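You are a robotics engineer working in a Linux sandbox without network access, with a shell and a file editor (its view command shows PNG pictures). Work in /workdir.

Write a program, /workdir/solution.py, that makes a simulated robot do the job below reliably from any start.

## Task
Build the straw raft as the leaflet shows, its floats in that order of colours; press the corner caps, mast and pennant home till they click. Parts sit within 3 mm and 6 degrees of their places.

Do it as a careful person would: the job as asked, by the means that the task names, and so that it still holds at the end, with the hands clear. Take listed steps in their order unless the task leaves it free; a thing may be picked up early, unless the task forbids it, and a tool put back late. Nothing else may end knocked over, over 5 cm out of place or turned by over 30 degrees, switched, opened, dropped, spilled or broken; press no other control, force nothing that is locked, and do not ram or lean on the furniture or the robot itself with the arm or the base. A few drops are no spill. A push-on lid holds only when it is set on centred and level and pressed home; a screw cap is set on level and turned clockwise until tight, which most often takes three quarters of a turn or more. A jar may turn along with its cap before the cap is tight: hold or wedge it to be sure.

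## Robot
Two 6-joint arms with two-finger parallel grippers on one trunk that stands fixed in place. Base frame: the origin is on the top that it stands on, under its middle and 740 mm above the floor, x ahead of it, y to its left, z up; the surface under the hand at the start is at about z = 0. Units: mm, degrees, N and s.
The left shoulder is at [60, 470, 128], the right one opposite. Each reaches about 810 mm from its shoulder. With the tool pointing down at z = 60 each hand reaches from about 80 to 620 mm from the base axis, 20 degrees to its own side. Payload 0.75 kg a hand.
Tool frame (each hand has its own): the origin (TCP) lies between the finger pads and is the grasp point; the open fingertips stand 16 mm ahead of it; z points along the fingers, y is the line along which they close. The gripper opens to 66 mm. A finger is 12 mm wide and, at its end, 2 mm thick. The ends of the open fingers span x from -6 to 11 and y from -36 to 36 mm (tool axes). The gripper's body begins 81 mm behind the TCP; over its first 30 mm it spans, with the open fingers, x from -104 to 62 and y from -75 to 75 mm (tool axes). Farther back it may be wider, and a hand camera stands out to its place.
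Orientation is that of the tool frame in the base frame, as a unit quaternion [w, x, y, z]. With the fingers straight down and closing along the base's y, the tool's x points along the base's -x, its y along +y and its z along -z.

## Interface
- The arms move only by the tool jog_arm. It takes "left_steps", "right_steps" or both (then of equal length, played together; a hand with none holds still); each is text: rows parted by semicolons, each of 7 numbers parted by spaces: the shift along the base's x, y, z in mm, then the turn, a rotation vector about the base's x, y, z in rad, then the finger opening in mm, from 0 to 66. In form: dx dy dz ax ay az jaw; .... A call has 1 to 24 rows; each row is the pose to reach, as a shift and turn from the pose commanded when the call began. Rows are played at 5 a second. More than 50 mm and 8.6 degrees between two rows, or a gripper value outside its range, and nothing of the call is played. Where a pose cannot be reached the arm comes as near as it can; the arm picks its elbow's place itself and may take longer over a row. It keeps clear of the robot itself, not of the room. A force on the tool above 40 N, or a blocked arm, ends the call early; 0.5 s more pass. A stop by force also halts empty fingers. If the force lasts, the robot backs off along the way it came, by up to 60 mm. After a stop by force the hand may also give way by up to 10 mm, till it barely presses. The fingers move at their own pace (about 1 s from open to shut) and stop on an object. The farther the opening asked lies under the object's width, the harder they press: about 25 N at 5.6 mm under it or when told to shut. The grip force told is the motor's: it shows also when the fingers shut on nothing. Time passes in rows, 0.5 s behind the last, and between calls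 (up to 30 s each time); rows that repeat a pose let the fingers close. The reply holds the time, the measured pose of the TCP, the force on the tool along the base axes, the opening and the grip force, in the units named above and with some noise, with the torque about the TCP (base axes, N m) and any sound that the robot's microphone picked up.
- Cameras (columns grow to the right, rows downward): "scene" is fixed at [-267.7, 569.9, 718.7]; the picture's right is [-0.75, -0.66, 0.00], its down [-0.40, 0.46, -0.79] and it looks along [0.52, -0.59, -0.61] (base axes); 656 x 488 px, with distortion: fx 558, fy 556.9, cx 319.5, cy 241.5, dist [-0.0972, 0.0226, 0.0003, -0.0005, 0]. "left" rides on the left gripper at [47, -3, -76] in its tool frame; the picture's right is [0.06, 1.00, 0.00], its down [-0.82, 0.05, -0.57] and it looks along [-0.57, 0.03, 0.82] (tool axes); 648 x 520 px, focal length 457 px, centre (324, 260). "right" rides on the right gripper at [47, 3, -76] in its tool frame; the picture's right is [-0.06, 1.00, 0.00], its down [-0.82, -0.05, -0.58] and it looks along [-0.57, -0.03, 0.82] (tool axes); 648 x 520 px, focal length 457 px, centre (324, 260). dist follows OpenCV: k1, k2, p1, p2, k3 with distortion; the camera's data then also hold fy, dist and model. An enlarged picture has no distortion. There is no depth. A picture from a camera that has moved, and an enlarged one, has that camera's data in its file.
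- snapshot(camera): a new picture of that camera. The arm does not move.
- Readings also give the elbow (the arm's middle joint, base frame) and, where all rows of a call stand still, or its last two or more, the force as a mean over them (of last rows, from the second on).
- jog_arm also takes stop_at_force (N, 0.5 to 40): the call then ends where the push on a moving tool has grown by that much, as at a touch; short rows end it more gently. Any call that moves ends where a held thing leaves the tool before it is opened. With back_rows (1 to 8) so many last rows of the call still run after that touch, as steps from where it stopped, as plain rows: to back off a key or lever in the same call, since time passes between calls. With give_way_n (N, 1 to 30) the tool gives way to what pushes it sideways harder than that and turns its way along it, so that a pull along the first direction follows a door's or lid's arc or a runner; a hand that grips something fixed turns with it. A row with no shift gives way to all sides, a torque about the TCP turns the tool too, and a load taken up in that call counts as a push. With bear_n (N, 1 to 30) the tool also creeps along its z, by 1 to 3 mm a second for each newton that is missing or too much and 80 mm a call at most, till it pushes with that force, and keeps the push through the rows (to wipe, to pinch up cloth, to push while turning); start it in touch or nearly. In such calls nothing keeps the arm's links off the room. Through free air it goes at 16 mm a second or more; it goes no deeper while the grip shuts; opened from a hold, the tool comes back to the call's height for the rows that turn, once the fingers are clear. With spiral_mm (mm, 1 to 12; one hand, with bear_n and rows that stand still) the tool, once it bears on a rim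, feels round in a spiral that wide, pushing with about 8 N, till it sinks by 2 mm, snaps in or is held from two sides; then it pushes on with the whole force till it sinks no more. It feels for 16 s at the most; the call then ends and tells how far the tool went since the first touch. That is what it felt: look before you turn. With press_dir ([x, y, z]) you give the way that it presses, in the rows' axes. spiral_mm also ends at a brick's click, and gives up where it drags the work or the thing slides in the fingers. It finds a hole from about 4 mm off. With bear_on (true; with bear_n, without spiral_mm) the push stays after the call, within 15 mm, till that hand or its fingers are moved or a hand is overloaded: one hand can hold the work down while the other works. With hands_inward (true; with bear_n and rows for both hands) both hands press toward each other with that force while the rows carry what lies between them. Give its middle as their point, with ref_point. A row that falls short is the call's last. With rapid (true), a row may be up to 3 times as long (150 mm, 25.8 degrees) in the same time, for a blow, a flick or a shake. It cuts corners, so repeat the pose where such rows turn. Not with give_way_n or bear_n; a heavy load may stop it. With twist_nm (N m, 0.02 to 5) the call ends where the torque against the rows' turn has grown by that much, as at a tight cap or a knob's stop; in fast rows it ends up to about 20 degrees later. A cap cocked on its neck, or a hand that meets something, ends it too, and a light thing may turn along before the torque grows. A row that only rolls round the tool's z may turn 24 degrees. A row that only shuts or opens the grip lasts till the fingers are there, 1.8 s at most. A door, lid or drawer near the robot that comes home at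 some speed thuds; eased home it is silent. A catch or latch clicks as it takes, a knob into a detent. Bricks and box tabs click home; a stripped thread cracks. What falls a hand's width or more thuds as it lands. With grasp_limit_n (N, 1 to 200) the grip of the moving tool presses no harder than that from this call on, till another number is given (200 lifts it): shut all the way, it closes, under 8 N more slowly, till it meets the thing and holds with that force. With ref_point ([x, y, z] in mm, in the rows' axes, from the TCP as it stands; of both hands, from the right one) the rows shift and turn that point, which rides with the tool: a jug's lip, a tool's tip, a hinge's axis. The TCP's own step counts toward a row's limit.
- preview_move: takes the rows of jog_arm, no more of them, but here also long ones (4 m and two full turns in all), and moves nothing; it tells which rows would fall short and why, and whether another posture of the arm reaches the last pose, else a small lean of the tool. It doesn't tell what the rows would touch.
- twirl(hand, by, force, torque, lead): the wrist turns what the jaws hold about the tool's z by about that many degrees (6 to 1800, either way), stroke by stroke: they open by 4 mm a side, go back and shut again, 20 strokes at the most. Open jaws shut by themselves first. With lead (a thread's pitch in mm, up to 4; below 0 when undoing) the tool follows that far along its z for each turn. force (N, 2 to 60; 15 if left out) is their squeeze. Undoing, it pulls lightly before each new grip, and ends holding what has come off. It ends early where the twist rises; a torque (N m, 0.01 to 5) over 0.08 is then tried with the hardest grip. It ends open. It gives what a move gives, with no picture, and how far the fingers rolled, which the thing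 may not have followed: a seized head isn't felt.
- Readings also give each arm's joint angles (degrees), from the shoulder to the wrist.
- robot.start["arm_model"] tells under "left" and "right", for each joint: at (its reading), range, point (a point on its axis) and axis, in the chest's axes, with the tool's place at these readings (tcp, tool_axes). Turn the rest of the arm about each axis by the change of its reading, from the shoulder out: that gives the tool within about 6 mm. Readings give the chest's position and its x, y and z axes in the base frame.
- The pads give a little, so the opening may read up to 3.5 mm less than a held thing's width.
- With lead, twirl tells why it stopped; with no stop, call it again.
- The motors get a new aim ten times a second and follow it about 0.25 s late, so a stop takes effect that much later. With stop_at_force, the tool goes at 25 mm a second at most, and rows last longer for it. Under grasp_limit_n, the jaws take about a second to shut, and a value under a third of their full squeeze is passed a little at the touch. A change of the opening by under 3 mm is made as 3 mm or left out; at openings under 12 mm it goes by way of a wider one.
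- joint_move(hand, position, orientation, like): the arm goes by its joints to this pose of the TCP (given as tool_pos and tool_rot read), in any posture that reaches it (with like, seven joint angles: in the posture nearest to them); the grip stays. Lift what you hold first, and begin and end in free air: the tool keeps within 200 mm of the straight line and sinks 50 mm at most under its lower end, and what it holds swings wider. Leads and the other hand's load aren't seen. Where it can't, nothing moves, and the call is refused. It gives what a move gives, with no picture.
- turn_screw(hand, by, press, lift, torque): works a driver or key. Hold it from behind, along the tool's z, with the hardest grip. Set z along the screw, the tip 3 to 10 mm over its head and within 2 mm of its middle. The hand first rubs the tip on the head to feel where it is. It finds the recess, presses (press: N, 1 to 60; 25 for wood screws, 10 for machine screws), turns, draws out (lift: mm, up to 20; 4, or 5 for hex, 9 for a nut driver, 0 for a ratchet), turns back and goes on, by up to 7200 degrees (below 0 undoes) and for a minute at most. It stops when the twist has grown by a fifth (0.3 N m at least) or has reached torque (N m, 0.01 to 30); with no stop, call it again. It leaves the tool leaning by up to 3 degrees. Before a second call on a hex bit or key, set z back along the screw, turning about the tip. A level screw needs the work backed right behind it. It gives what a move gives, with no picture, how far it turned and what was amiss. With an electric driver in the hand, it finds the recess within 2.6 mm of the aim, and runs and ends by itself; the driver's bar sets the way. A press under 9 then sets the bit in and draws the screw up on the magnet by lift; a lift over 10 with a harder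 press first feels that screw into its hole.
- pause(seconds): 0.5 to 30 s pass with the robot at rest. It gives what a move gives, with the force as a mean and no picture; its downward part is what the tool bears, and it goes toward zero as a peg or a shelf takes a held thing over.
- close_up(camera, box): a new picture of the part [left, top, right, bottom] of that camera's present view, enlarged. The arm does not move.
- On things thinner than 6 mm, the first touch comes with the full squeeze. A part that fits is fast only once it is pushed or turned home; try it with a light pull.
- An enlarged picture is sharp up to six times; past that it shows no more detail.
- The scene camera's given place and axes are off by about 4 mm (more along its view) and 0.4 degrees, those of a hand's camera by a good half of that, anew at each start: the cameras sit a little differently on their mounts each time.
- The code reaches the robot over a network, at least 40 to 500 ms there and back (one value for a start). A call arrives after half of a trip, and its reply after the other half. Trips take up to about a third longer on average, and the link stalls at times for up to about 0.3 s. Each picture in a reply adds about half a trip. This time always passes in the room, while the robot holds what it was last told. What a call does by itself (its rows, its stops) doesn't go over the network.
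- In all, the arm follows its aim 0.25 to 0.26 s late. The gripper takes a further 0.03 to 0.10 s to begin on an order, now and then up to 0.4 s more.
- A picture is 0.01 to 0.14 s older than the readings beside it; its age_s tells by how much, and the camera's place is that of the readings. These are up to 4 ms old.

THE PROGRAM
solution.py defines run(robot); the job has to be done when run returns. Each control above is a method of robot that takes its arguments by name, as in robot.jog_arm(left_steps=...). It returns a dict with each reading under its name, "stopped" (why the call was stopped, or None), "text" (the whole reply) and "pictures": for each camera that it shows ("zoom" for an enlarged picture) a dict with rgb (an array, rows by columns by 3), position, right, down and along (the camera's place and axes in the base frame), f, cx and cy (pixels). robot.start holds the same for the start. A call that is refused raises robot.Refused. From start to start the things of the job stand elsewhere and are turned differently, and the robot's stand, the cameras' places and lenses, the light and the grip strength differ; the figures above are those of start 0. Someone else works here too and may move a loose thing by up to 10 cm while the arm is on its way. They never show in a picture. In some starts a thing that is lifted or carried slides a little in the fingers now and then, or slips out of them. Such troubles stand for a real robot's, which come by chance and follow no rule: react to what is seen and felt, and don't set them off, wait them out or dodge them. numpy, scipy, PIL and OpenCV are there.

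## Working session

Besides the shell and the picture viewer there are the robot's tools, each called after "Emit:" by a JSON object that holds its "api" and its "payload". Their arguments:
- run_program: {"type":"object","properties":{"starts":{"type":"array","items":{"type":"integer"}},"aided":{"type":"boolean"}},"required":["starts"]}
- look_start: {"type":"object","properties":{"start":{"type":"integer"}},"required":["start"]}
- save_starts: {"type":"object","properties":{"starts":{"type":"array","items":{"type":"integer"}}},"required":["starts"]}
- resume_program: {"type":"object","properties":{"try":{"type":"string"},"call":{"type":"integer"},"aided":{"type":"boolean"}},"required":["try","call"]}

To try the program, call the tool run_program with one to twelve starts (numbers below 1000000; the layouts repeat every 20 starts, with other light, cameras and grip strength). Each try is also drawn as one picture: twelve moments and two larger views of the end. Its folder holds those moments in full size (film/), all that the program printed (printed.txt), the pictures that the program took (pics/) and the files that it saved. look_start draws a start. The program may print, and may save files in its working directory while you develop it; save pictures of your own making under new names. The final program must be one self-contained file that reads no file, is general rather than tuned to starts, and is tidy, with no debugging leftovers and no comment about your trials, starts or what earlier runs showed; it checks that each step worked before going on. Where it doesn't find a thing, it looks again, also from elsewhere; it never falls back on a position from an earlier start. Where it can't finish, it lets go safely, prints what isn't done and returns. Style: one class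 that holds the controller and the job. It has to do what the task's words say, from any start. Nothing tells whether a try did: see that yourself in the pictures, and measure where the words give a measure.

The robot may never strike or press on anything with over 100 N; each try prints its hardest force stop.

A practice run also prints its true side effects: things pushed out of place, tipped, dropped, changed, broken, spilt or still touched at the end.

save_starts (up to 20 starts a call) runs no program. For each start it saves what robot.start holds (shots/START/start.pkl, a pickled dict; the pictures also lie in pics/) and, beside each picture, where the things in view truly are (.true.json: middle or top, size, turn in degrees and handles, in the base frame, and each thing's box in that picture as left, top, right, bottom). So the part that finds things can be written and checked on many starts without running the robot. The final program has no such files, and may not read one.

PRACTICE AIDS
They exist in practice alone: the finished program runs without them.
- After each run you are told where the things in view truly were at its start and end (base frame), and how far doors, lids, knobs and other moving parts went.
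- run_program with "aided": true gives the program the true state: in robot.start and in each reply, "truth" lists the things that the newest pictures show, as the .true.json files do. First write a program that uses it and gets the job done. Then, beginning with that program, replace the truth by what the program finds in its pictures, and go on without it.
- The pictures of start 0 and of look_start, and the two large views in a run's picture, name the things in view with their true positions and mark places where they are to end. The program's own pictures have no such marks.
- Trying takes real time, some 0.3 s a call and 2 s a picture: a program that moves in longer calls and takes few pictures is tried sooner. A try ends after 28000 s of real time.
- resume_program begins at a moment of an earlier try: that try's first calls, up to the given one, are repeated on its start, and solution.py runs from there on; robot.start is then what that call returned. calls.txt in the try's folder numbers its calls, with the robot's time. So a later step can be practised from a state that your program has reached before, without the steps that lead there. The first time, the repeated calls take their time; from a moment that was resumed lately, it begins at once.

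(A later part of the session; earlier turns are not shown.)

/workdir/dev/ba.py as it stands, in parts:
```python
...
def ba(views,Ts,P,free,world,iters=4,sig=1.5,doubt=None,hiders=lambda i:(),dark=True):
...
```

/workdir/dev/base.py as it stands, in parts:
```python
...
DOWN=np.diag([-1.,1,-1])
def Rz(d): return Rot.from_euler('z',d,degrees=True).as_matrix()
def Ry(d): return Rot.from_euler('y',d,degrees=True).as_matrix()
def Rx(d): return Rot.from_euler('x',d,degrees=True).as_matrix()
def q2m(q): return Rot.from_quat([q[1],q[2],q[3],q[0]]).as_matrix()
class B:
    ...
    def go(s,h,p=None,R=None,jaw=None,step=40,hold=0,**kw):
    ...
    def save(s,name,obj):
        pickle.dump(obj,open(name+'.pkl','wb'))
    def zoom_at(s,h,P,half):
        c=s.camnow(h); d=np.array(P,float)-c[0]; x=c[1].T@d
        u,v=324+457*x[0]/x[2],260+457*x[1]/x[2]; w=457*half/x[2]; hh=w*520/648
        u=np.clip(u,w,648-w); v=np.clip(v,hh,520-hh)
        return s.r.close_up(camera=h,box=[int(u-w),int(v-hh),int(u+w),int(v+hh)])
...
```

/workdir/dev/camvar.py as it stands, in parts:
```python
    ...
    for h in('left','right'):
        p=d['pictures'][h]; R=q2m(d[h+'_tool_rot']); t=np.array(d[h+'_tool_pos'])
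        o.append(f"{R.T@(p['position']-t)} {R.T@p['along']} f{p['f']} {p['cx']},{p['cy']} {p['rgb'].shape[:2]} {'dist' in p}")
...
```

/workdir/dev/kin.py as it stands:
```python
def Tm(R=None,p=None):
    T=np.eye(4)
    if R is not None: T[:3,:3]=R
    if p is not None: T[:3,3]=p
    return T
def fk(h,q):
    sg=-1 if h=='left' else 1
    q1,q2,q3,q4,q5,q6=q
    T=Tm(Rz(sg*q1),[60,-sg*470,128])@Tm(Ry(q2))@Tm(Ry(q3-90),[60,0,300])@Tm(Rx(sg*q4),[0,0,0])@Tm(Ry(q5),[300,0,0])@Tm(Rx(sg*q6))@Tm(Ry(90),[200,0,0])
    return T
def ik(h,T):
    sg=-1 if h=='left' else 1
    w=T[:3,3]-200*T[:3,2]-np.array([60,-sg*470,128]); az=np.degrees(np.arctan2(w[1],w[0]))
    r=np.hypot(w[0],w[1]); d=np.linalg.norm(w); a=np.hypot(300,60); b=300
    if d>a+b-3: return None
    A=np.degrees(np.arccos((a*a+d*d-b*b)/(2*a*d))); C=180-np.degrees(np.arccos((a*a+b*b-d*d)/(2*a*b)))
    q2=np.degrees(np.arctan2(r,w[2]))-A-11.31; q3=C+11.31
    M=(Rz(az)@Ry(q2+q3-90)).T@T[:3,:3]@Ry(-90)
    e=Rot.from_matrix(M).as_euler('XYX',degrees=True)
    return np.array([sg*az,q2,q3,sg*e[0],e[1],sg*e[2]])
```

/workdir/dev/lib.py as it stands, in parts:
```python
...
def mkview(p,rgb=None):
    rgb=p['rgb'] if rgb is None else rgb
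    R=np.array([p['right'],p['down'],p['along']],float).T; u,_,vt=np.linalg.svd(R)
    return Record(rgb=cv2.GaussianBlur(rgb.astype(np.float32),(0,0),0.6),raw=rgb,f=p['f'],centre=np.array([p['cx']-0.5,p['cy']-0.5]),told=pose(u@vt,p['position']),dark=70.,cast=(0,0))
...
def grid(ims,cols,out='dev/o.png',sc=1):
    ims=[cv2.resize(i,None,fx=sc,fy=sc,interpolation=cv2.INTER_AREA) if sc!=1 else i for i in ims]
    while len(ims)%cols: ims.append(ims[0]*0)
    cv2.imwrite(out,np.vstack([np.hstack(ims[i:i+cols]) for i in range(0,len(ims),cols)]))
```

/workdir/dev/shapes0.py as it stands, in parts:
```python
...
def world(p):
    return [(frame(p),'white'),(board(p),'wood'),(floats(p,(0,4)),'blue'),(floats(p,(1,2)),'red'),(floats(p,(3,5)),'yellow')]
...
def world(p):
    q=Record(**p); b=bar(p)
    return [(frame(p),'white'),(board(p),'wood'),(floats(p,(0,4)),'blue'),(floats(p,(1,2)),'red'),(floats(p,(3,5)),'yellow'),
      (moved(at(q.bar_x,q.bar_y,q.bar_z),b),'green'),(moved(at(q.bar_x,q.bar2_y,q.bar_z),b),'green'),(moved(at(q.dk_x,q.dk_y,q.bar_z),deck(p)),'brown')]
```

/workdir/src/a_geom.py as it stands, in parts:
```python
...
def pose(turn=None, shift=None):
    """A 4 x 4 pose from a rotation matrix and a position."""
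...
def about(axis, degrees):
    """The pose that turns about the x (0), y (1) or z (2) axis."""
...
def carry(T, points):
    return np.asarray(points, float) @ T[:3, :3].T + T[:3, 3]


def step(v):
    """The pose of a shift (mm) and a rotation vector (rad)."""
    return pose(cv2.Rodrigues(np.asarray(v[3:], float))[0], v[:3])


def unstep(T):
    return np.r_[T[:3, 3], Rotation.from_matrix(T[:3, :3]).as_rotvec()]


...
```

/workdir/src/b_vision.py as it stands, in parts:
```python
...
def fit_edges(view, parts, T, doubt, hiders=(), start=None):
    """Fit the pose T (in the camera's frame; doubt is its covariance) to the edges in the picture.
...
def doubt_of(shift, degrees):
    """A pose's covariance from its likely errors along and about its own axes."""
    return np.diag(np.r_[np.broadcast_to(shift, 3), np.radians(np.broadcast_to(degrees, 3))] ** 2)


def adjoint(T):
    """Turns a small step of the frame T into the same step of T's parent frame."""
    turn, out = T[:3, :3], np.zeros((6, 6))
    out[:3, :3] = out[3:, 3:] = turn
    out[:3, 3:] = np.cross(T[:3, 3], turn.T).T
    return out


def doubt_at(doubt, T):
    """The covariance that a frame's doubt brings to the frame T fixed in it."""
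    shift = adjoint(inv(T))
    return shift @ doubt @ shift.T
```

View /workdir/dev/o.png

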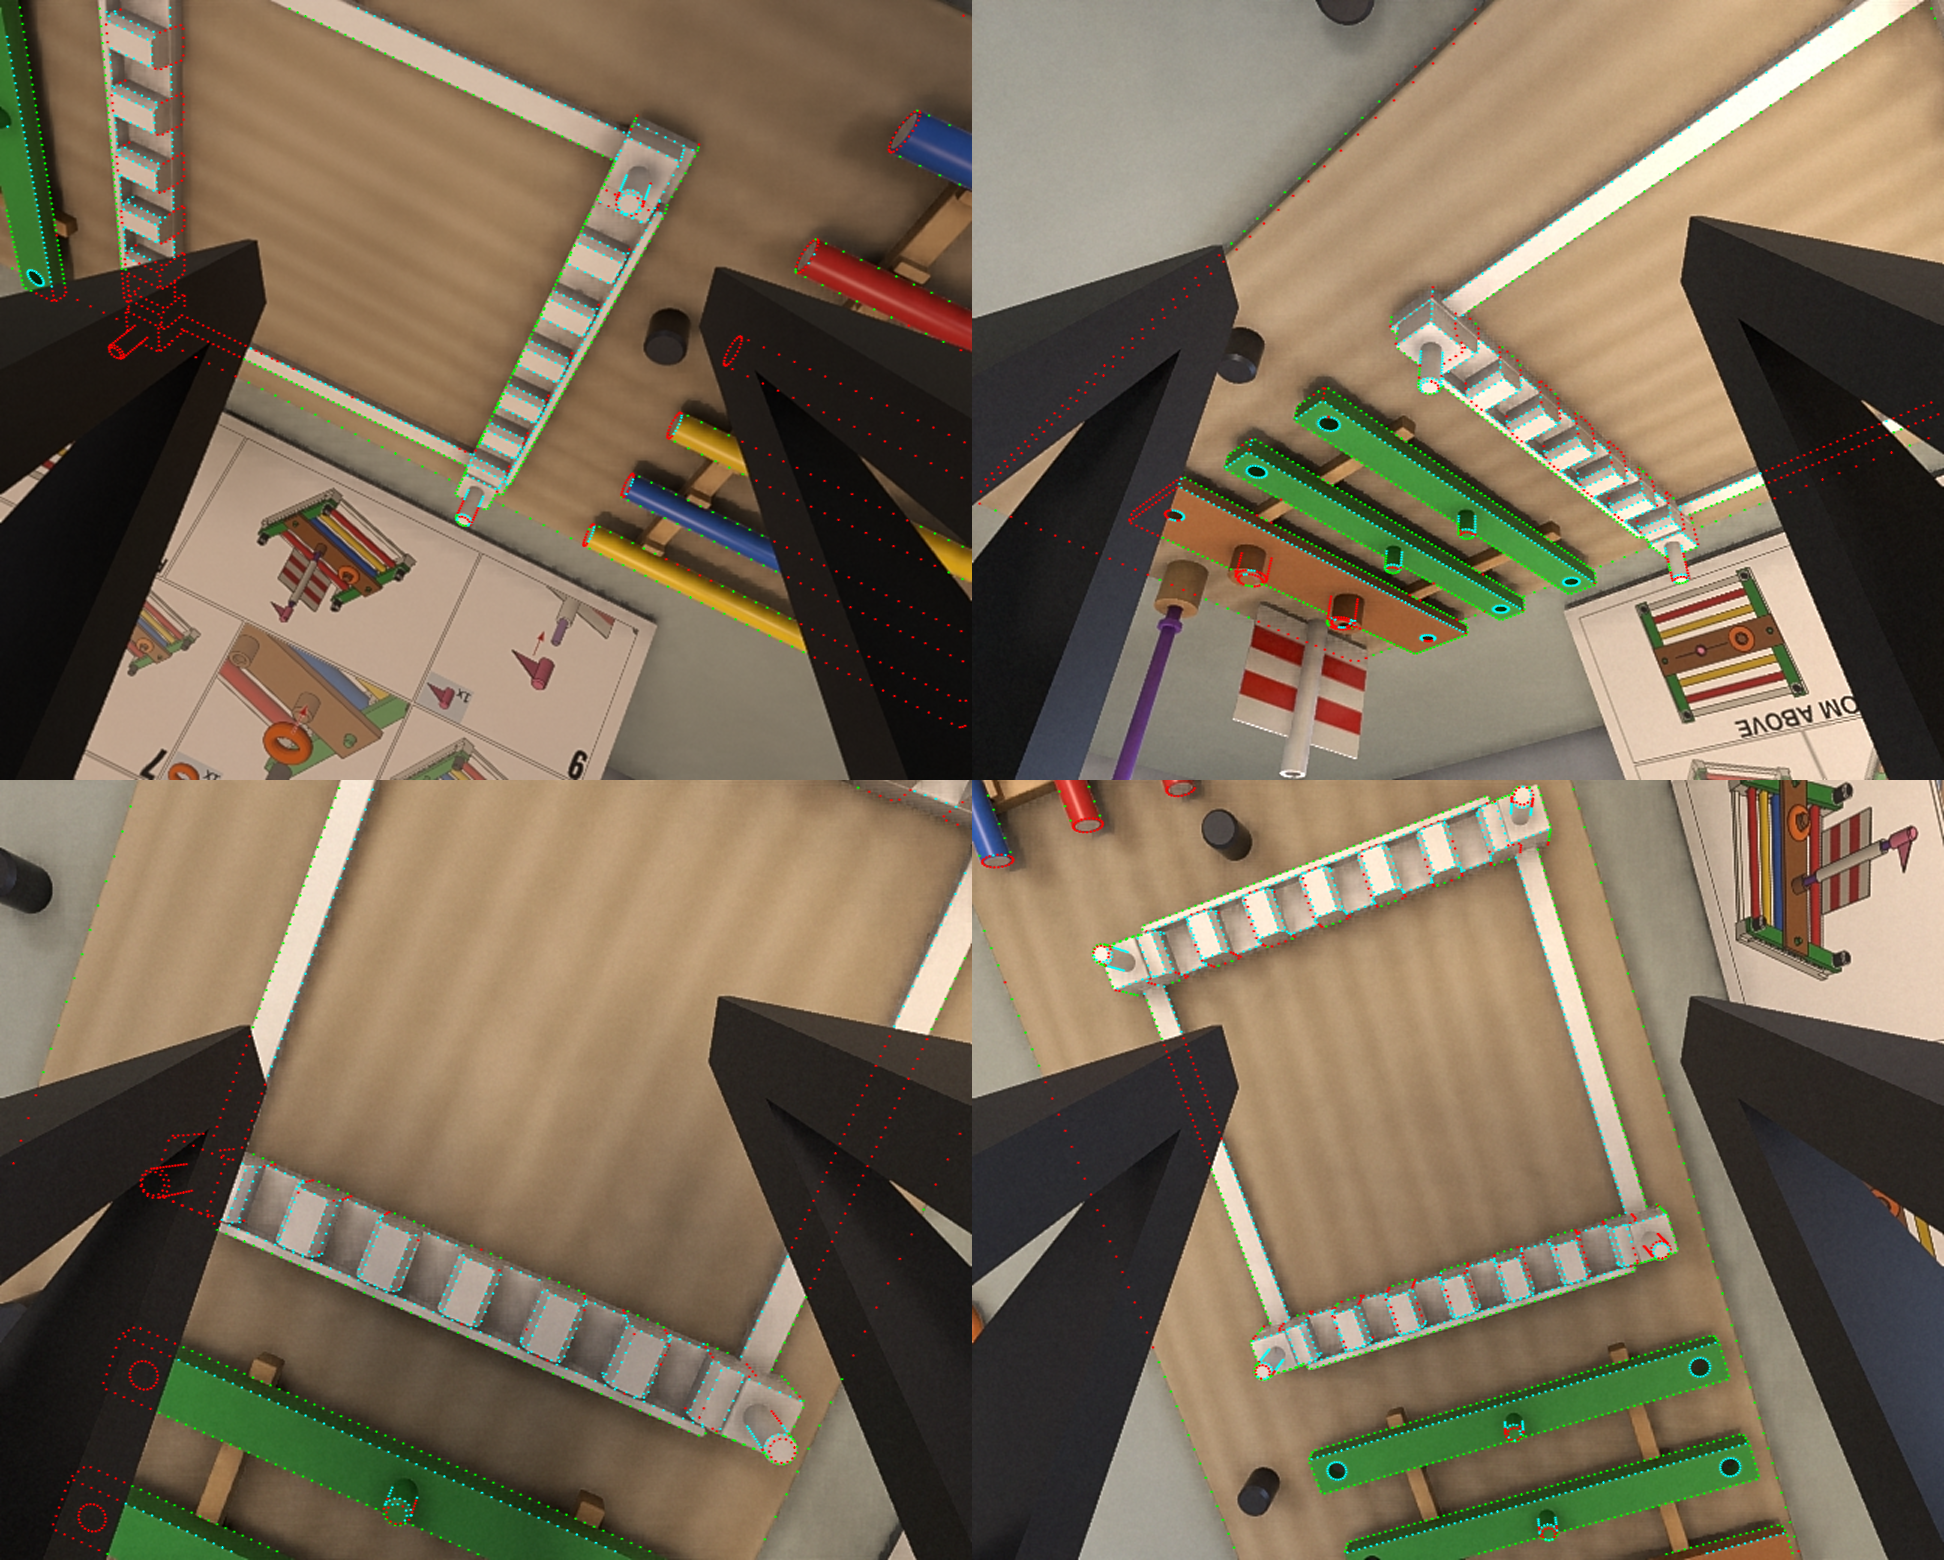

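```bash
cd /workdir; cat > dev/t3.py <<'E'
exec(open('dev/lib.py').read()); exec(open('dev/shapes0.py').read()); exec(open('dev/ba.py').read())
P=json.load(open('dev/P1.json')); W=world(P); out={}
for run,F in(('005_start7',at(380,0,8.6)),('005_start22',at(380,100,8.6))):
    L=[]
    for d in pickle.load(open(f'runs/{run}/calib.pkl','rb')):
        v=mkview(d['pic']); T=inv(v.told)@F; r=fit_edges(v,W,T,doubt_at(doubt_of(6,2.5),T))
        r=fit_edges(v,W,r.pose,doubt_at(doubt_of(1,.5),T))
        A=adjoint(inv(r.pose))
        L.append(dict(h=d['h'],read=d['read'],told=v.told,true=F@inv(r.pose),info=A.T@r.info@A,count=r.count,cmd=d['cmd']))
    out[run]=L
pickle.dump(out,open('dev/cams.pkl','wb'))
E
python3 dev/t3.py; cat > dev/t4.py <<'E'
exec(open('dev/lib.py').read()); exec(open('dev/base.py').read()); exec(open('dev/kin.py').read())
out=pickle.load(open('dev/cams.pkl','rb'))
def chain(h,q):
    sg=-1 if h=='left' else 1
    L=[at(60,-sg*470,128)@about(2,sg*q[0]),about(1,q[1]),at(60,0,300)@about(1,q[2]-90),about(0,sg*q[3]),at(300,0,0)@about(1,q[4]),about(0,sg*q[5])]
    T=np.eye(4); fr=[]
    for l in L: T=T@l; fr.append(T)
    ax=[fr[0][:3,2]*sg,fr[1][:3,1],fr[2][:3,1],fr[3][:3,0]*sg,fr[4][:3,1],fr[5][:3,0]*sg]
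    return fr,np.array(ax),np.array([f[:3,3] for f in fr]),T@at(200,0,0)@about(1,90)
def grav(h,q):
    fr,ax,pt,T=chain(h,q)
    ms=[(1,0.8,(15,0,200)),(2,0.6,(150,0,0)),(3,0.4,(250,0,0)),(4,0.15,(50,0,0)),(5,0.75,(115,0,12))]
    tau=np.zeros(6)
    for k,m,c in ms:
        c=carry(fr[k],c)
        for j in range(k+1): tau[j]+=np.cross(c-pt[j],[0,0,-9.81e-3*m])@ax[j]
    return tau
if __name__=='__main__':
  for run,L in out.items():
    for h in('left','right'):
        D=[d for d in L if d['h']==h]
        for d in D:
            d['q']=np.array(d['read'][h+'_joint angles'])[[0,1,3,4,5,6]]; d['tau']=grav(h,d['q'])
            fr,ax,pt,T=chain(h,d['q']); d['J']=np.r_[np.cross(pt,ax).T,ax.T]
            F=np.r_[d['read'][h+'_force'],1000*np.array(d['read'][h+'_torque'])+np.cross(T[:3,3],d['read'][h+'_force'])]; d['fr']=d['J'].T@F/1000
        def pred(x,d,mode):
            dq=x[:6].copy()
            if mode>=1: dq=dq+x[12:18]*d['tau']
            if mode>=2: dq=dq+x[18:24]*np.tanh(d['tau']/0.02)*[0,0,0,1,0,1]
            if mode>=3: dq=dq+x[24:30]*np.tanh(d['fr']/np.array([1,1,1,.1,.1,.1]))
            base=step(np.r_[x[30:33],np.radians(x[33:36])]) if mode>=4 else np.eye(4)
            if mode>=5: dq=dq+x[36:42]*(d['q']-np.mean([e['q'] for e in D],0))/57
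            return base@chain(h,d['q']+dq)[3]@inv(chain(h,d['q'])[3])@d['told']@step(np.r_[x[6:9],np.radians(x[9:12])])
        def res(x,mode):
            return np.array([unstep(inv(d['true'])@pred(x,d,mode))*[1,1,1,57.3,57.3,57.3] for d in D])
        for mode in (0,1,2,3,4,5):
            s=least_squares(lambda x:np.r_[(res(x,mode)*[1,1,1,4,4,4]).ravel(),x*.05],np.zeros(42),loss='soft_l1'); x=s.x
            print(run[4:],h,mode,'rms',res(x,mode).std(0))
            if mode in(3,): print('   off',x[:6],'cam',x[6:12],'\n   comp',x[12:18],'lashg',x[18:24],'lashf',x[24:30])
            if mode==5: print('   base',x[30:36],'scale',x[36:42])
E
python3 dev/t4.py
```

```text
start7 left 0 rms [0.46 0.48 0.49 0.04 0.04 0.05]
start7 left 1 rms [0.44 0.43 0.28 0.05 0.05 0.06]
start7 left 2 rms [0.44 0.43 0.28 0.05 0.05 0.06]
start7 left 3 rms [0.42 0.43 0.26 0.04 0.05 0.06]
   off [ 0.17 -0.66  1.72  0.59 -1.37 -3.46] cam [-4.77 -1.32 -0.37  0.26  3.08 -4.44] 
   comp [-0.    0.01 -0.25  0.13  0.21  1.74] lashg [-0.    0.   -0.    0.02 -0.   -0.07] lashf [ 0.01 -0.03  0.04  0.01 -0.03 -0.04]
start7 left 4 rms [0.16 0.17 0.14 0.03 0.03 0.02]
start7 left 5 rms [0.16 0.17 0.13 0.03 0.03 0.02]
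   base [-0.09  0.16  0.66 -0.03  0.32  0.46] scale [-0.02  0.17 -0.07 -0.06 -0.08 -0.  ]
start7 right 0 rms [1.8  1.75 1.24 0.16 0.16 0.14]
start7 right 1 rms [1.68 1.61 0.76 0.17 0.18 0.12]
start7 right 2 rms [1.69 1.6  0.75 0.17 0.17 0.12]
start7 right 3 rms [1.68 1.54 0.77 0.17 0.17 0.13]
   off [ 0.7  -1.85  3.04  0.45 -2.31  2.01] cam [0.71 0.42 3.3  0.14 0.2  0.1 ] 
   comp [-0.    0.05 -0.36  0.35  0.51 -2.28] lashg [ 0.   -0.   -0.    0.12  0.   -0.02] lashf [ 0.05 -0.05  0.08  0.01 -0.05  0.07]
start7 right 4 rms [0.23 0.24 0.23 0.03 0.05 0.03]
start7 right 5 rms [0.23 0.25 0.21 0.03 0.05 0.03]
   base [-0.25 -0.83 -1.3  -0.19  0.57 -1.35] scale [-0.   -0.31  0.01  0.15  0.02 -0.  ]
start22 left 0 rms [0.23 0.28 0.36 0.07 0.06 0.05]
start22 left 1 rms [0.22 0.26 0.32 0.06 0.06 0.05]
start22 left 2 rms [0.22 0.26 0.31 0.06 0.06 0.05]
start22 left 3 rms [0.22 0.27 0.3  0.06 0.06 0.05]
   off [-0.    0.14 -0.68  0.01 -0.05 -0.35] cam [-1.22  1.52 -1.2  -0.02 -0.04  0.19] 
   comp [-0.    0.01  0.17 -0.09 -0.12 -2.3 ] lashg [-0.    0.    0.   -0.02 -0.    0.07] lashf [ 0.    0.    0.02 -0.01 -0.    0.04]
start22 left 4 rms [0.12 0.09 0.09 0.02 0.02 0.01]
start22 left 5 rms [0.12 0.08 0.09 0.02 0.02 0.01]
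   base [ 0.03 -0.2   0.13 -0.04 -0.42 -0.18] scale [-0.05 -0.01 -0.01 -0.04 -0.02 -0.  ]
start22 right 0 rms [1.17 1.23 0.84 0.15 0.14 0.08]
start22 right 1 rms [1.1  1.16 0.55 0.16 0.15 0.08]
start22 right 2 rms [1.1  1.16 0.54 0.16 0.15 0.08]
start22 right 3 rms [1.1  1.15 0.54 0.15 0.15 0.08]
   off [ 0.46 -1.41  2.    0.6  -2.36 13.25] cam [-6.75  0.14 -0.03  0.18  6.17 -8.53] 
   comp [ 0.    0.05 -0.24  0.12  0.29 -8.72] lashg [ 0.   -0.    0.    0.09  0.    0.2 ] lashf [ 0.02 -0.01  0.01  0.03 -0.01  0.04]
start22 right 4 rms [0.17 0.13 0.13 0.02 0.02 0.01]
start22 right 5 rms [0.16 0.12 0.13 0.02 0.02 0.01]
   base [-0.5   2.56  0.92  0.09  0.28 -1.11] scale [ 0.06  0.13 -0.01 -0.11  0.02  0.  ]
```

```bash
cd /workdir
cat > dev/t5.py <<'E'
exec(open('dev/t4.py').read().replace("__name__=='__main__'","False"))
st=pickle.load(open('shots/7/start.pkl','rb'))
L=out['005_start7']
for h in('left','right'):
    off=q2m(st[h+'_tool_rot']).T@DOWN
    for d in [d for d in L if d['h']==h][:13]:
        q=np.array(d['read'][h+'_joint angles'])[[0,1,3,4,5,6]]; fr,ax,pt,T=chain(h,q); J=np.r_[np.cross(pt,ax).T,ax.T]
        F=np.r_[d['read'][h+'_force'],1000*np.array(d['read'][h+'_torque'])+np.cross(T[:3,3],d['read'][h+'_force'])]
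        Tr=Tm(q2m(d['read'][h+'_tool_rot']),d['read'][h+'_tool_pos'])
        c=d['cmd'].copy(); e=Rot.from_matrix(c[:3,:3].T@Tr[:3,:3]).as_rotvec(); c[:3,:3]=c[:3,:3]@off; e2=Rot.from_matrix(c[:3,:3].T@Tr[:3,:3]).as_rotvec()
        print(h[0],q.round(),'rot err tool',np.degrees(e),'base',np.degrees(c[:3,:3]@e2),'tau',J.T@F/1000)
E
python3 dev/t5.py
```

```text
l [ 59.  50.  30. -34. 122. -78.] rot err tool [ 1.58 -0.6   0.24] base [0.43 0.91 0.17] tau [-1.63  1.23  2.62  0.14  2.77 -0.05]
l [ 39.  24.  78.  14.  94. -32.] rot err tool [ 1.41  1.18 -0.2 ] base [ 1.2   1.23 -0.49] tau [-0.73  0.16 -3.51 -0.07 -2.6  -0.05]
l [64.  5. 96. -4. 61. 79.] rot err tool [-0.83 -0.11  0.03] base [ 1.43  0.65 -0.16] tau [-0.23  0.17 -3.22 -0.08 -2.06  0.05]
l [ 59.   1.  97.  12.  56. 124.] rot err tool [-0.65 -2.15  0.1 ] base [ 2.08  0.46 -0.46] tau [ 0.11  0.99 -1.84  0.04 -1.44 -0.11]
l [  69.    5.  102.  -28.   39. -158.] rot err tool [ 0.74 -1.39 -0.18] base [0.81 0.4  0.22] tau [ 0.1  -1.8  -1.7  -0.1  -0.31  0.07]
l [ 62.  40.  44.   0. 119.  17.] rot err tool [0.33 0.28 0.59] base [ 0.62  0.57 -0.8 ] tau [-0.04 -0.02  0.97 -0.12  1.09 -0.01]
l [ 63.  44.  39.  -6. 103.  17.] rot err tool [0.65 0.88 0.04] base [ 0.98  0.95 -0.09] tau [-0.63  1.92  4.07  0.08  3.69 -0.02]
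l [ 51.  22.  78.  11.  82. -28.] rot err tool [ 1.55  1.05 -0.35] base [ 1.29  1.15 -0.21] tau [-0.62 -0.38 -3.91  0.04 -2.84  0.03]
l [69. 14. 82. -4. 79. 76.] rot err tool [-0.74  0.05  0.2 ] base [ 1.39  0.66 -0.35] tau [-0.04  0.29 -2.95  0.01 -2.36  0.05]
l [50. 21. 72. 22. 99. 65.] rot err tool [ 0.28 -0.77 -0.34] base [ 0.48 -0.2  -0.08] tau [ 1.17  0.52  2.43 -0.14  1.43 -0.01]
l [ 77.  37.  40.  -6.  85. 141.] rot err tool [-0.56 -1.79  0.27] base [ 1.81  0.43 -0.34] tau [ 0.13  2.65  4.81  0.34  4.07 -0.01]
l [  53.   16.   75.  -19.   68. -115.] rot err tool [ 2.79 -1.81  0.23] base [1.94 1.62 0.28] tau [ 0.99 -0.69 -4.08 -0.1  -2.77  0.08]
l [64. 26. 66.  7. 86. 85.] rot err tool [-0.3  -0.86 -0.1 ] base [ 1.05 -0.04 -0.22] tau [ 0.35  0.46  3.53 -0.21  2.64 -0.03]
r [ 69.  32.  47. -26.  98. -92.] rot err tool [-2.1  -1.18 -0.23] base [-1.17  1.15 -0.06] tau [-1.26  1.7   4.03  0.45  3.54  0.  ]
r [  69.   17.   88.  -24.   43. -162.] rot err tool [-0.87 -2.82 -0.43] base [-2.29  0.66  0.01] tau [ 1.21  0.69 -3.45 -0.17 -2.38 -0.03]
r [ 74.  32.  61. -10.  96. 111.] rot err tool [ 0.09 -0.93 -0.41] base [-0.92  0.31  0.6 ] tau [-0.79  2.03  4.49  0.    2.71 -0.03]
r [ 45.  10. 102.  38.  48.  88.] rot err tool [ 0.88 -1.33  0.82] base [-1.37  1.13  0.34] tau [-0.66  0.26 -3.11  0.42 -1.77 -0.04]
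r [ 42.  32.  67.  31.  78. 101.] rot err tool [ 0.14 -1.05  0.45] base [-0.76  0.48  0.36] tau [ 1.24  1.14  3.77 -0.46  2.58  0.01]
r [ 44.  18.  90.  39.  61. 119.] rot err tool [-0.05 -2.33  0.6 ] base [-1.71  0.59  0.55] tau [-1.44 -0.19 -3.42  0.34 -2.19 -0.11]
r [ 58.  31.  63.   4.  85. 118.] rot err tool [ 0.28 -1.06  0.36] base [-0.91  0.59  0.07] tau [ 0.31  0.78  3.23  0.1   2.42 -0.  ]
r [ 57.  53.  18.   5.  81. 158.] rot err tool [-0.62 -1.36 -0.1 ] base [-0.84  0.02  0.34] tau [ 0.03 -1.96 -1.14  0.11 -0.32 -0.03]
r [ 64.  44.  44.   1. 111.  53.] rot err tool [0.53 0.51 0.32] base [-1.4   0.84  0.01] tau [ 0.26 -0.86 -4.49  0.23 -4.41 -0.02]
r [ 78.  30.  61. -16.  92.  40.] rot err tool [ 0.15  1.08 -0.53] base [-1.82  0.89  0.32] tau [ 1.36 -0.78 -4.45  0.04 -3.42  0.02]
r [ 65.  30.  67.  -9.  69. 157.] rot err tool [-0.07 -2.01 -0.47] base [-1.59  0.5   0.56] tau [ 0.11 -0.79 -2.02 -0.17 -1.16 -0.02]
r [ 48.  44.  38.  28. 110.  15.] rot err tool [-0.64  0.26  0.81] base [-0.71  0.65 -0.05] tau [ 1.91  1.53  3.74 -0.04  3.5  -0.02]
r [36. 18. 91. 41. 70. 98.] rot err tool [ 0.77 -1.72  0.84] base [-1.44  1.08  0.67] tau [-1.16  0.41 -3.25  0.48 -2.36 -0.04]
```

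```bash
cd /workdir; cat >> dev/base.py <<'E'
    def jgo(s,h,q,hold=3,jaw=None):
        p0,R0,j0=s.cmd[h]; q0=ik(h,Tm(R0,p0)); jaw=j0 if jaw is None else jaw
        n=max(1,int(np.ceil(max(np.abs(q-q0).max()/5,np.abs(q-q0)[:3].max()/3.5))))
        Ts=[fk(h,q0+(q-q0)*k/n) for k in list(range(1,n+1))+[n]*hold]
        for i in range(0,len(Ts),18):
            p0,R0,_=s.cmd[h]
            rows=[list(T[:3,3]-p0)+list(Rot.from_matrix(T[:3,:3]@R0.T).as_rotvec())+[jaw] for T in Ts[i:i+18]]
            s.last=s.r.jog_arm(**{h+'_steps':'; '.join(' '.join(f'{v:.5f}' for v in r) for r in rows)})
            T=Ts[i:i+18][-1]; s.cmd[h]=[T[:3,3],T[:3,:3],jaw]
            if s.last['stopped'] or 'out of reach' in s.last['text']: print(s.last['text'])
        return s.last
    def aim(s,h,tgt,yaw,pitch,dist,roll=0):
        R=Rz(yaw)@Ry(-pitch)@Rx(roll)@DOWN; cam=np.array(tgt)-R@np.array([-.57,0,.82])*dist; p=cam-R@np.array([47,0,-76])
        return p,R,ik(h,Tm(R,p))
E
cat > dev/exp2.py <<'E'
VIEWS=[('right',(385,-168,28),0,0,230,[((345,-168,32),22),((405,-168,32),22),((340,-235,30),32),((435,-230,54),70)]),
 ('right',(250,-154,20),0,0,190,[((250,-154,21),35),((190,-148,9),22),((242,-231,18),22)]),
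 ('right',(350,-235,90),0,20,260,[((340,-235,150),22),((340,-235,30),32),((435,-230,54),70),((435,-230,95),22)]),
 ('right',(385,-200,40),80,5,290,[((345,-168,32),22),((405,-168,32),22),((340,-235,30),32),((435,-230,54),70),((372,-328,6),35),((340,-235,150),22)]),
 ('right',(250,-180,20),70,5,250,[((250,-154,21),35),((242,-231,18),22)]),
 ('right',(385,-230,40),-75,-5,300,[((345,-168,32),22),((405,-168,32),22),((340,-235,30),32),((435,-230,54),70),((372,-328,6),35)]),
 ('left',(200,340,10),0,-10,190,[((194,352,9),22),((252,290,18),30)]),
 ('left',(200,44,10),0,-10,190,[((195,44,9),22)]),
 ('left',(200,44,10),-70,0,190,[((195,44,9),22)])]
def run(robot):
    b=B(robot); data=[]; mot=[]
    def rd(r): return {k:v for k,v in r.items() if k not in('pictures','truth')}
    def keep(tag,h,r): data.append(dict(tag=tag,h=h,read=rd(b.last),pic=list(r['pictures'].values())[0]))
    for h in('left','right'): b.cmd[h][1]=DOWN
    b.jgo('left',ik('left',Tm(DOWN,[250,300,260])))
    for h,tgt,yaw,pitch,dist,zs in VIEWS:
        p,R,q=b.aim(h,tgt,yaw,pitch,dist)
        up=ik(h,Tm(b.cmd[h][1],[*b.cmd[h][0][:2],230])); b.jgo(h,up,0); b.jgo(h,ik(h,Tm(R,[p[0],p[1],230])),0); b.jgo(h,q)
        keep('wide',h,robot.snapshot(camera=h))
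        for P,half in zs: keep('zoom',h,b.zoom_at(h,P,half+5))
    b.jgo('left',ik('left',Tm(DOWN,[200,200,200])))
    b.jgo('right',ik('right',Tm(b.cmd['right'][1],[*b.cmd['right'][0][:2],260])))
    b.jgo('right',ik('right',Tm(DOWN,[100,-200,200])))
    for jaw in (66,44,22,0):
        b.go('right',jaw=jaw,hold=5); keep('finger','right',robot.snapshot(camera='right'))
    b.go('right',jaw=40,hold=5)
    for yaw in (90,0):
        b.jgo('right',ik('right',Tm(Rz(yaw)@DOWN,[200,-120,130])))
        b.jgo('left',b.aim('left',(200,-120,170),-90,45,270)[2]); keep('body','left',robot.snapshot(camera='left'))
        keep('bodyz','left',b.zoom_at('left',(200,-120,140),55))
    b.jgo('right',ik('right',Tm(DOWN,[200,-250,260])))
    rng=np.random.default_rng(0)
    for p,R in(([300,100,130],DOWN),([420,60,130],Rz(-90)@DOWN)):
        q0=ik('left',Tm(R,p)); b.jgo('left',q0); mot.append((q0,rd(b.last),'go'))
        ph=rng.uniform(0,1,6); per=np.array([30,36,42,33,39,27]); amp=np.array([1,1,1,1.8,1.8,1.8])
        for k in range(55):
            q=q0+amp*(4*np.abs((k/per+ph)%1-.5)-1); b.jgo('left',q,0); mot.append((q,rd(b.last),'step'))
            if k%18==5: mot.append((q,rd(robot.pause(seconds=3)),'pause'))
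        for k in range(20):
            q=q0+amp*rng.uniform(-1.3,1.3,6); b.jgo('left',q,0); mot.append((q,rd(b.last),'rand'))
            if k%4==0: mot.append((q,rd(robot.pause(seconds=1)),'pause'))
    b.jgo('left',ik('left',Tm(DOWN,[380,140,80])),jaw=0)
    b.go('left',[380,140,42],hold=2); print(b.last['text'])
    b.go('left',[380,200,42],step=4,stop_at_force=25); print(b.last['text'])
    b.cmd['left'][0]=b.pose('left')[0]; b.go('left',[380,150,120]); print([t for t in robot.snapshot(camera='left').get('truth',[]) if 'frame' in t['name']])
    b.save('exp2',dict(data=data,mot=mot))
E
python3 - <<'E'
exec(open('dev/base.py').read()); exec(open('dev/kin.py').read()); exec(open('dev/exp2.py').read())
np.set_printoptions(precision=0,suppress=True)
for h,tgt,yaw,pitch,dist,zs in VIEWS+[('left',(200,-120,170),-90,45,270,0)]:
    p,R,q=B.aim(None,h,tgt,yaw,pitch,dist); print(p,q,ik(h,Tm(R,[p[0],p[1],230])))
E
cat dev/base.py dev/kin.py dev/exp2.py > solution.py
```

```text
[ 301. -168.  141.] [51.  7. 98.  0. 75. 51.] [51.  5. 83.  0. 92. 51.]
[ 189. -154.  100.] [ 68.   2. 113.   0.  65.  68.] [68. -4. 94.  0. 90. 68.]
[ 208. -235.  184.] [ 71. -20. 121. -20.  73.  76.] [ 71. -21. 113. -19.  82.  73.]
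[ 362. -330.  191.] [ 22.  -6. 105.   4.  79. -58.] [ 22.  -7.  98.   4.  87. -58.]
[ 214. -280.  140.] [ 50. -22. 130.   2.  68. -21.] [ 50. -25. 114.   2.  86. -20.]
[ 357. -125.  220.] [ 47.  17.  68.   4.  92. 123.] [ 47.  17.  66.   4.  94. 123.]
[153. 340.  99.] [ 45. -29. 143.   7.  73.  43.] [ 45. -34. 121.   7. 100.  46.]
[153.  44.  99.] [73. 20. 88. 10. 75. 70.] [73. 17. 67. 10. 99. 74.]
[179. 102.  90.] [ 72.  10. 104.   0.  66.   2.] [72.  5. 83. -0. 92.  2.]
[200.  58. 197.] [ 63.  -8. 116.  35.  35. -50.] [ 63.  -9. 111.  30.  40. -44.]
```

Emit:
{"api": "run_program", "payload": {"starts": [22], "aided": true}}

```text
start 22: the program ran to its end; ended at 334 s after 268 calls; force stops 0; side effects: none; picture: runs/006_start22/film.png
truly, at the start (base frame, mm): red float middle [295.0, 350.0, 23.0], turned -90.0 degrees; yellow float middle [381.0, 350.0, 23.0], turned -90.0 degrees; blue float middle [252.0, 350.0, 23.0], turned -90.0 degrees; blue float middle [424.0, 350.0, 23.0], turned -90.0 degrees; yellow float middle [467.0, 350.0, 23.0], turned -90.0 degrees; red float middle [338.0, 350.0, 23.0], turned -90.0 degrees; green clamp bar middle [385.0, -55.0, 27.0], turned -90.0 degrees; green clamp bar middle [385.0, -105.0, 27.0], turned -90.0 degrees; brown deck middle [385.0, -168.0, 28.0], turned 0.0 degrees; orange life ring middle [372.0, -328.0, 6.0], turned 179.0 degrees; striped sail middle [435.0, -230.0, 54.0], turned 0.0 degrees; black corner cap middle [195.0, 44.0, 8.0], turned 83.0 degrees; black corner cap middle [190.0, -148.0, 9.0], turned -33.0 degrees; black corner cap middle [242.0, -231.0, 18.0], turned 65.0 degrees; purple mast middle [340.0, -235.0, 84.0], turned -90.0 degrees; pink pennant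 middle [250.0, -154.0, 21.0], turned -90.0 degrees
truly, at the end (base frame, mm): red float middle [295.0, 350.0, 23.0], turned -90.0 degrees; yellow float middle [381.0, 350.0, 23.0], turned -90.0 degrees; blue float middle [252.0, 350.0, 23.0], turned -90.0 degrees; blue float middle [424.0, 350.0, 23.0], turned -90.0 degrees; yellow float middle [467.0, 350.0, 23.0], turned -90.0 degrees; red float middle [338.0, 350.0, 23.0], turned -90.0 degrees; green clamp bar middle [385.0, -55.0, 27.0], turned -90.0 degrees; green clamp bar middle [385.0, -105.0, 27.0], turned -90.0 degrees; brown deck middle [385.0, -168.0, 28.0], turned 0.0 degrees; orange life ring middle [372.0, -328.0, 6.0], turned 179.0 degrees; striped sail middle [435.0, -230.0, 54.0], turned 0.0 degrees; black corner cap middle [195.0, 44.0, 8.0], turned 83.0 degrees; black corner cap middle [190.0, -148.0, 9.0], turned -33.0 degrees; black corner cap middle [242.0, -231.0, 18.0], turned 65.0 degrees; purple mast middle [340.0, -235.0, 84.0], turned -90.0 degrees; pink pennant middle [250.0, -154.0, 21.0], turned -90.0 degrees
t: 328.5
left_tool_pos: [379.5, 139.0, 47.0]
left_tool_rot: [-0.002, 0.005, 1.0, 0.002]
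left_force: [1.8, -1.7, 4.6]
left_mean force: [1.37, -2.0, 4.07]
left_torque: [0.19, 0.16, -0.07]
left_gripper_width: 0.0
left_grip_force: 22.5
left_joint angles: [46.0, 26.6, 0.0, 87.6, 0.1, 66.2, 45.3]
left_elbow: [190.0, 334.9, 369.9]
right_tool_pos: [199.7, -251.8, 266.0]
right_tool_rot: [-0.003, -0.001, 1.0, -0.004]
right_force: [-0.5, 0.7, 0.0]
right_mean force: [0.23, 0.3, -0.36]
right_torque: [-0.01, -0.01, -0.03]
right_gripper_width: 40.0
right_grip_force: 0.0
right_joint angles: [57.2, -18.2, 0.0, 101.7, 0.2, 97.1, 57.1]
right_elbow: [39.9, -501.0, 431.9]
left joints allow a turn about the tool's z of: [220.0, -130.0]
chest position: [-0.1, -0.0, 128.0]
chest axes: [[1.0, 0.0, 0.0], [0.0, 1.0, 0.0], [0.0, 0.0, 1.0]]
t: 332.2
left_tool_pos: [376.5, 194.1, 40.9]
left_tool_rot: [-0.008, 0.007, 1.0, 0.004]
left_force: [8.8, -10.5, 1.5]
left_torque: [0.08, 0.24, 0.01]
left_gripper_width: 0.0
left_grip_force: 22.5
left_joint angles: [41.0, 20.8, 0.0, 98.6, 0.2, 61.8, 40.0]
left_elbow: [181.9, 363.9, 387.0]
right_tool_pos: [199.7, -251.8, 266.0]
right_tool_rot: [-0.003, -0.001, 1.0, -0.004]
right_force: [-0.2, 0.4, 0.7]
right_torque: [-0.01, 0.0, -0.02]
right_gripper_width: 40.0
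right_grip_force: 0.0
right_joint angles: [57.2, -18.2, 0.0, 101.7, 0.2, 97.1, 57.1]
right_elbow: [39.9, -501.0, 431.9]
left joints allow a turn about the tool's z of: [210.0, -130.0]
chest position: [-0.1, -0.0, 128.0]
chest axes: [[1.0, 0.0, 0.0], [0.0, 1.0, 0.0], [0.0, 0.0, 1.0]]
[]
```

```bash
cd /workdir; d=$(ls -d runs/* | tail -1); echo $d; grep -v -E "^(right_|chest|left_(rot|elbow|joint|torque|tool_rot))" $d/printed.txt | cut -c1-330 | head -50; cat > dev/t6.py <<'E'
exec(open('dev/lib.py').read())
D=pickle.load(open(sys.argv[1]+'/exp2.pkl','rb'))['data']
def lab(i):
    im=D[i]['pic']['rgb'][::-1,::-1,::-1].copy(); cv2.putText(im,str(i),(8,40),0,1.3,(0,255,255),3); return im
grid([lab(i) for i,d in enumerate(D) if d['tag']=='zoom'],7,sc=.42)
grid([lab(i) for i,d in enumerate(D) if d['tag'] not in('zoom','wide')],4,'dev/o2.png',sc=.72)
E
python3 dev/t6.py $d
```

```text
runs/006_start22
t: 328.5
left_tool_pos: [379.5, 139.0, 47.0]
left_force: [1.8, -1.7, 4.6]
left_mean force: [1.37, -2.0, 4.07]
left_gripper_width: 0.0
left_grip_force: 22.5
left joints allow a turn about the tool's z of: [220.0, -130.0]
t: 332.2
left_tool_pos: [376.5, 194.1, 40.9]
left_force: [8.8, -10.5, 1.5]
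left_gripper_width: 0.0
left_grip_force: 22.5
left joints allow a turn about the tool's z of: [210.0, -130.0]
[]
```

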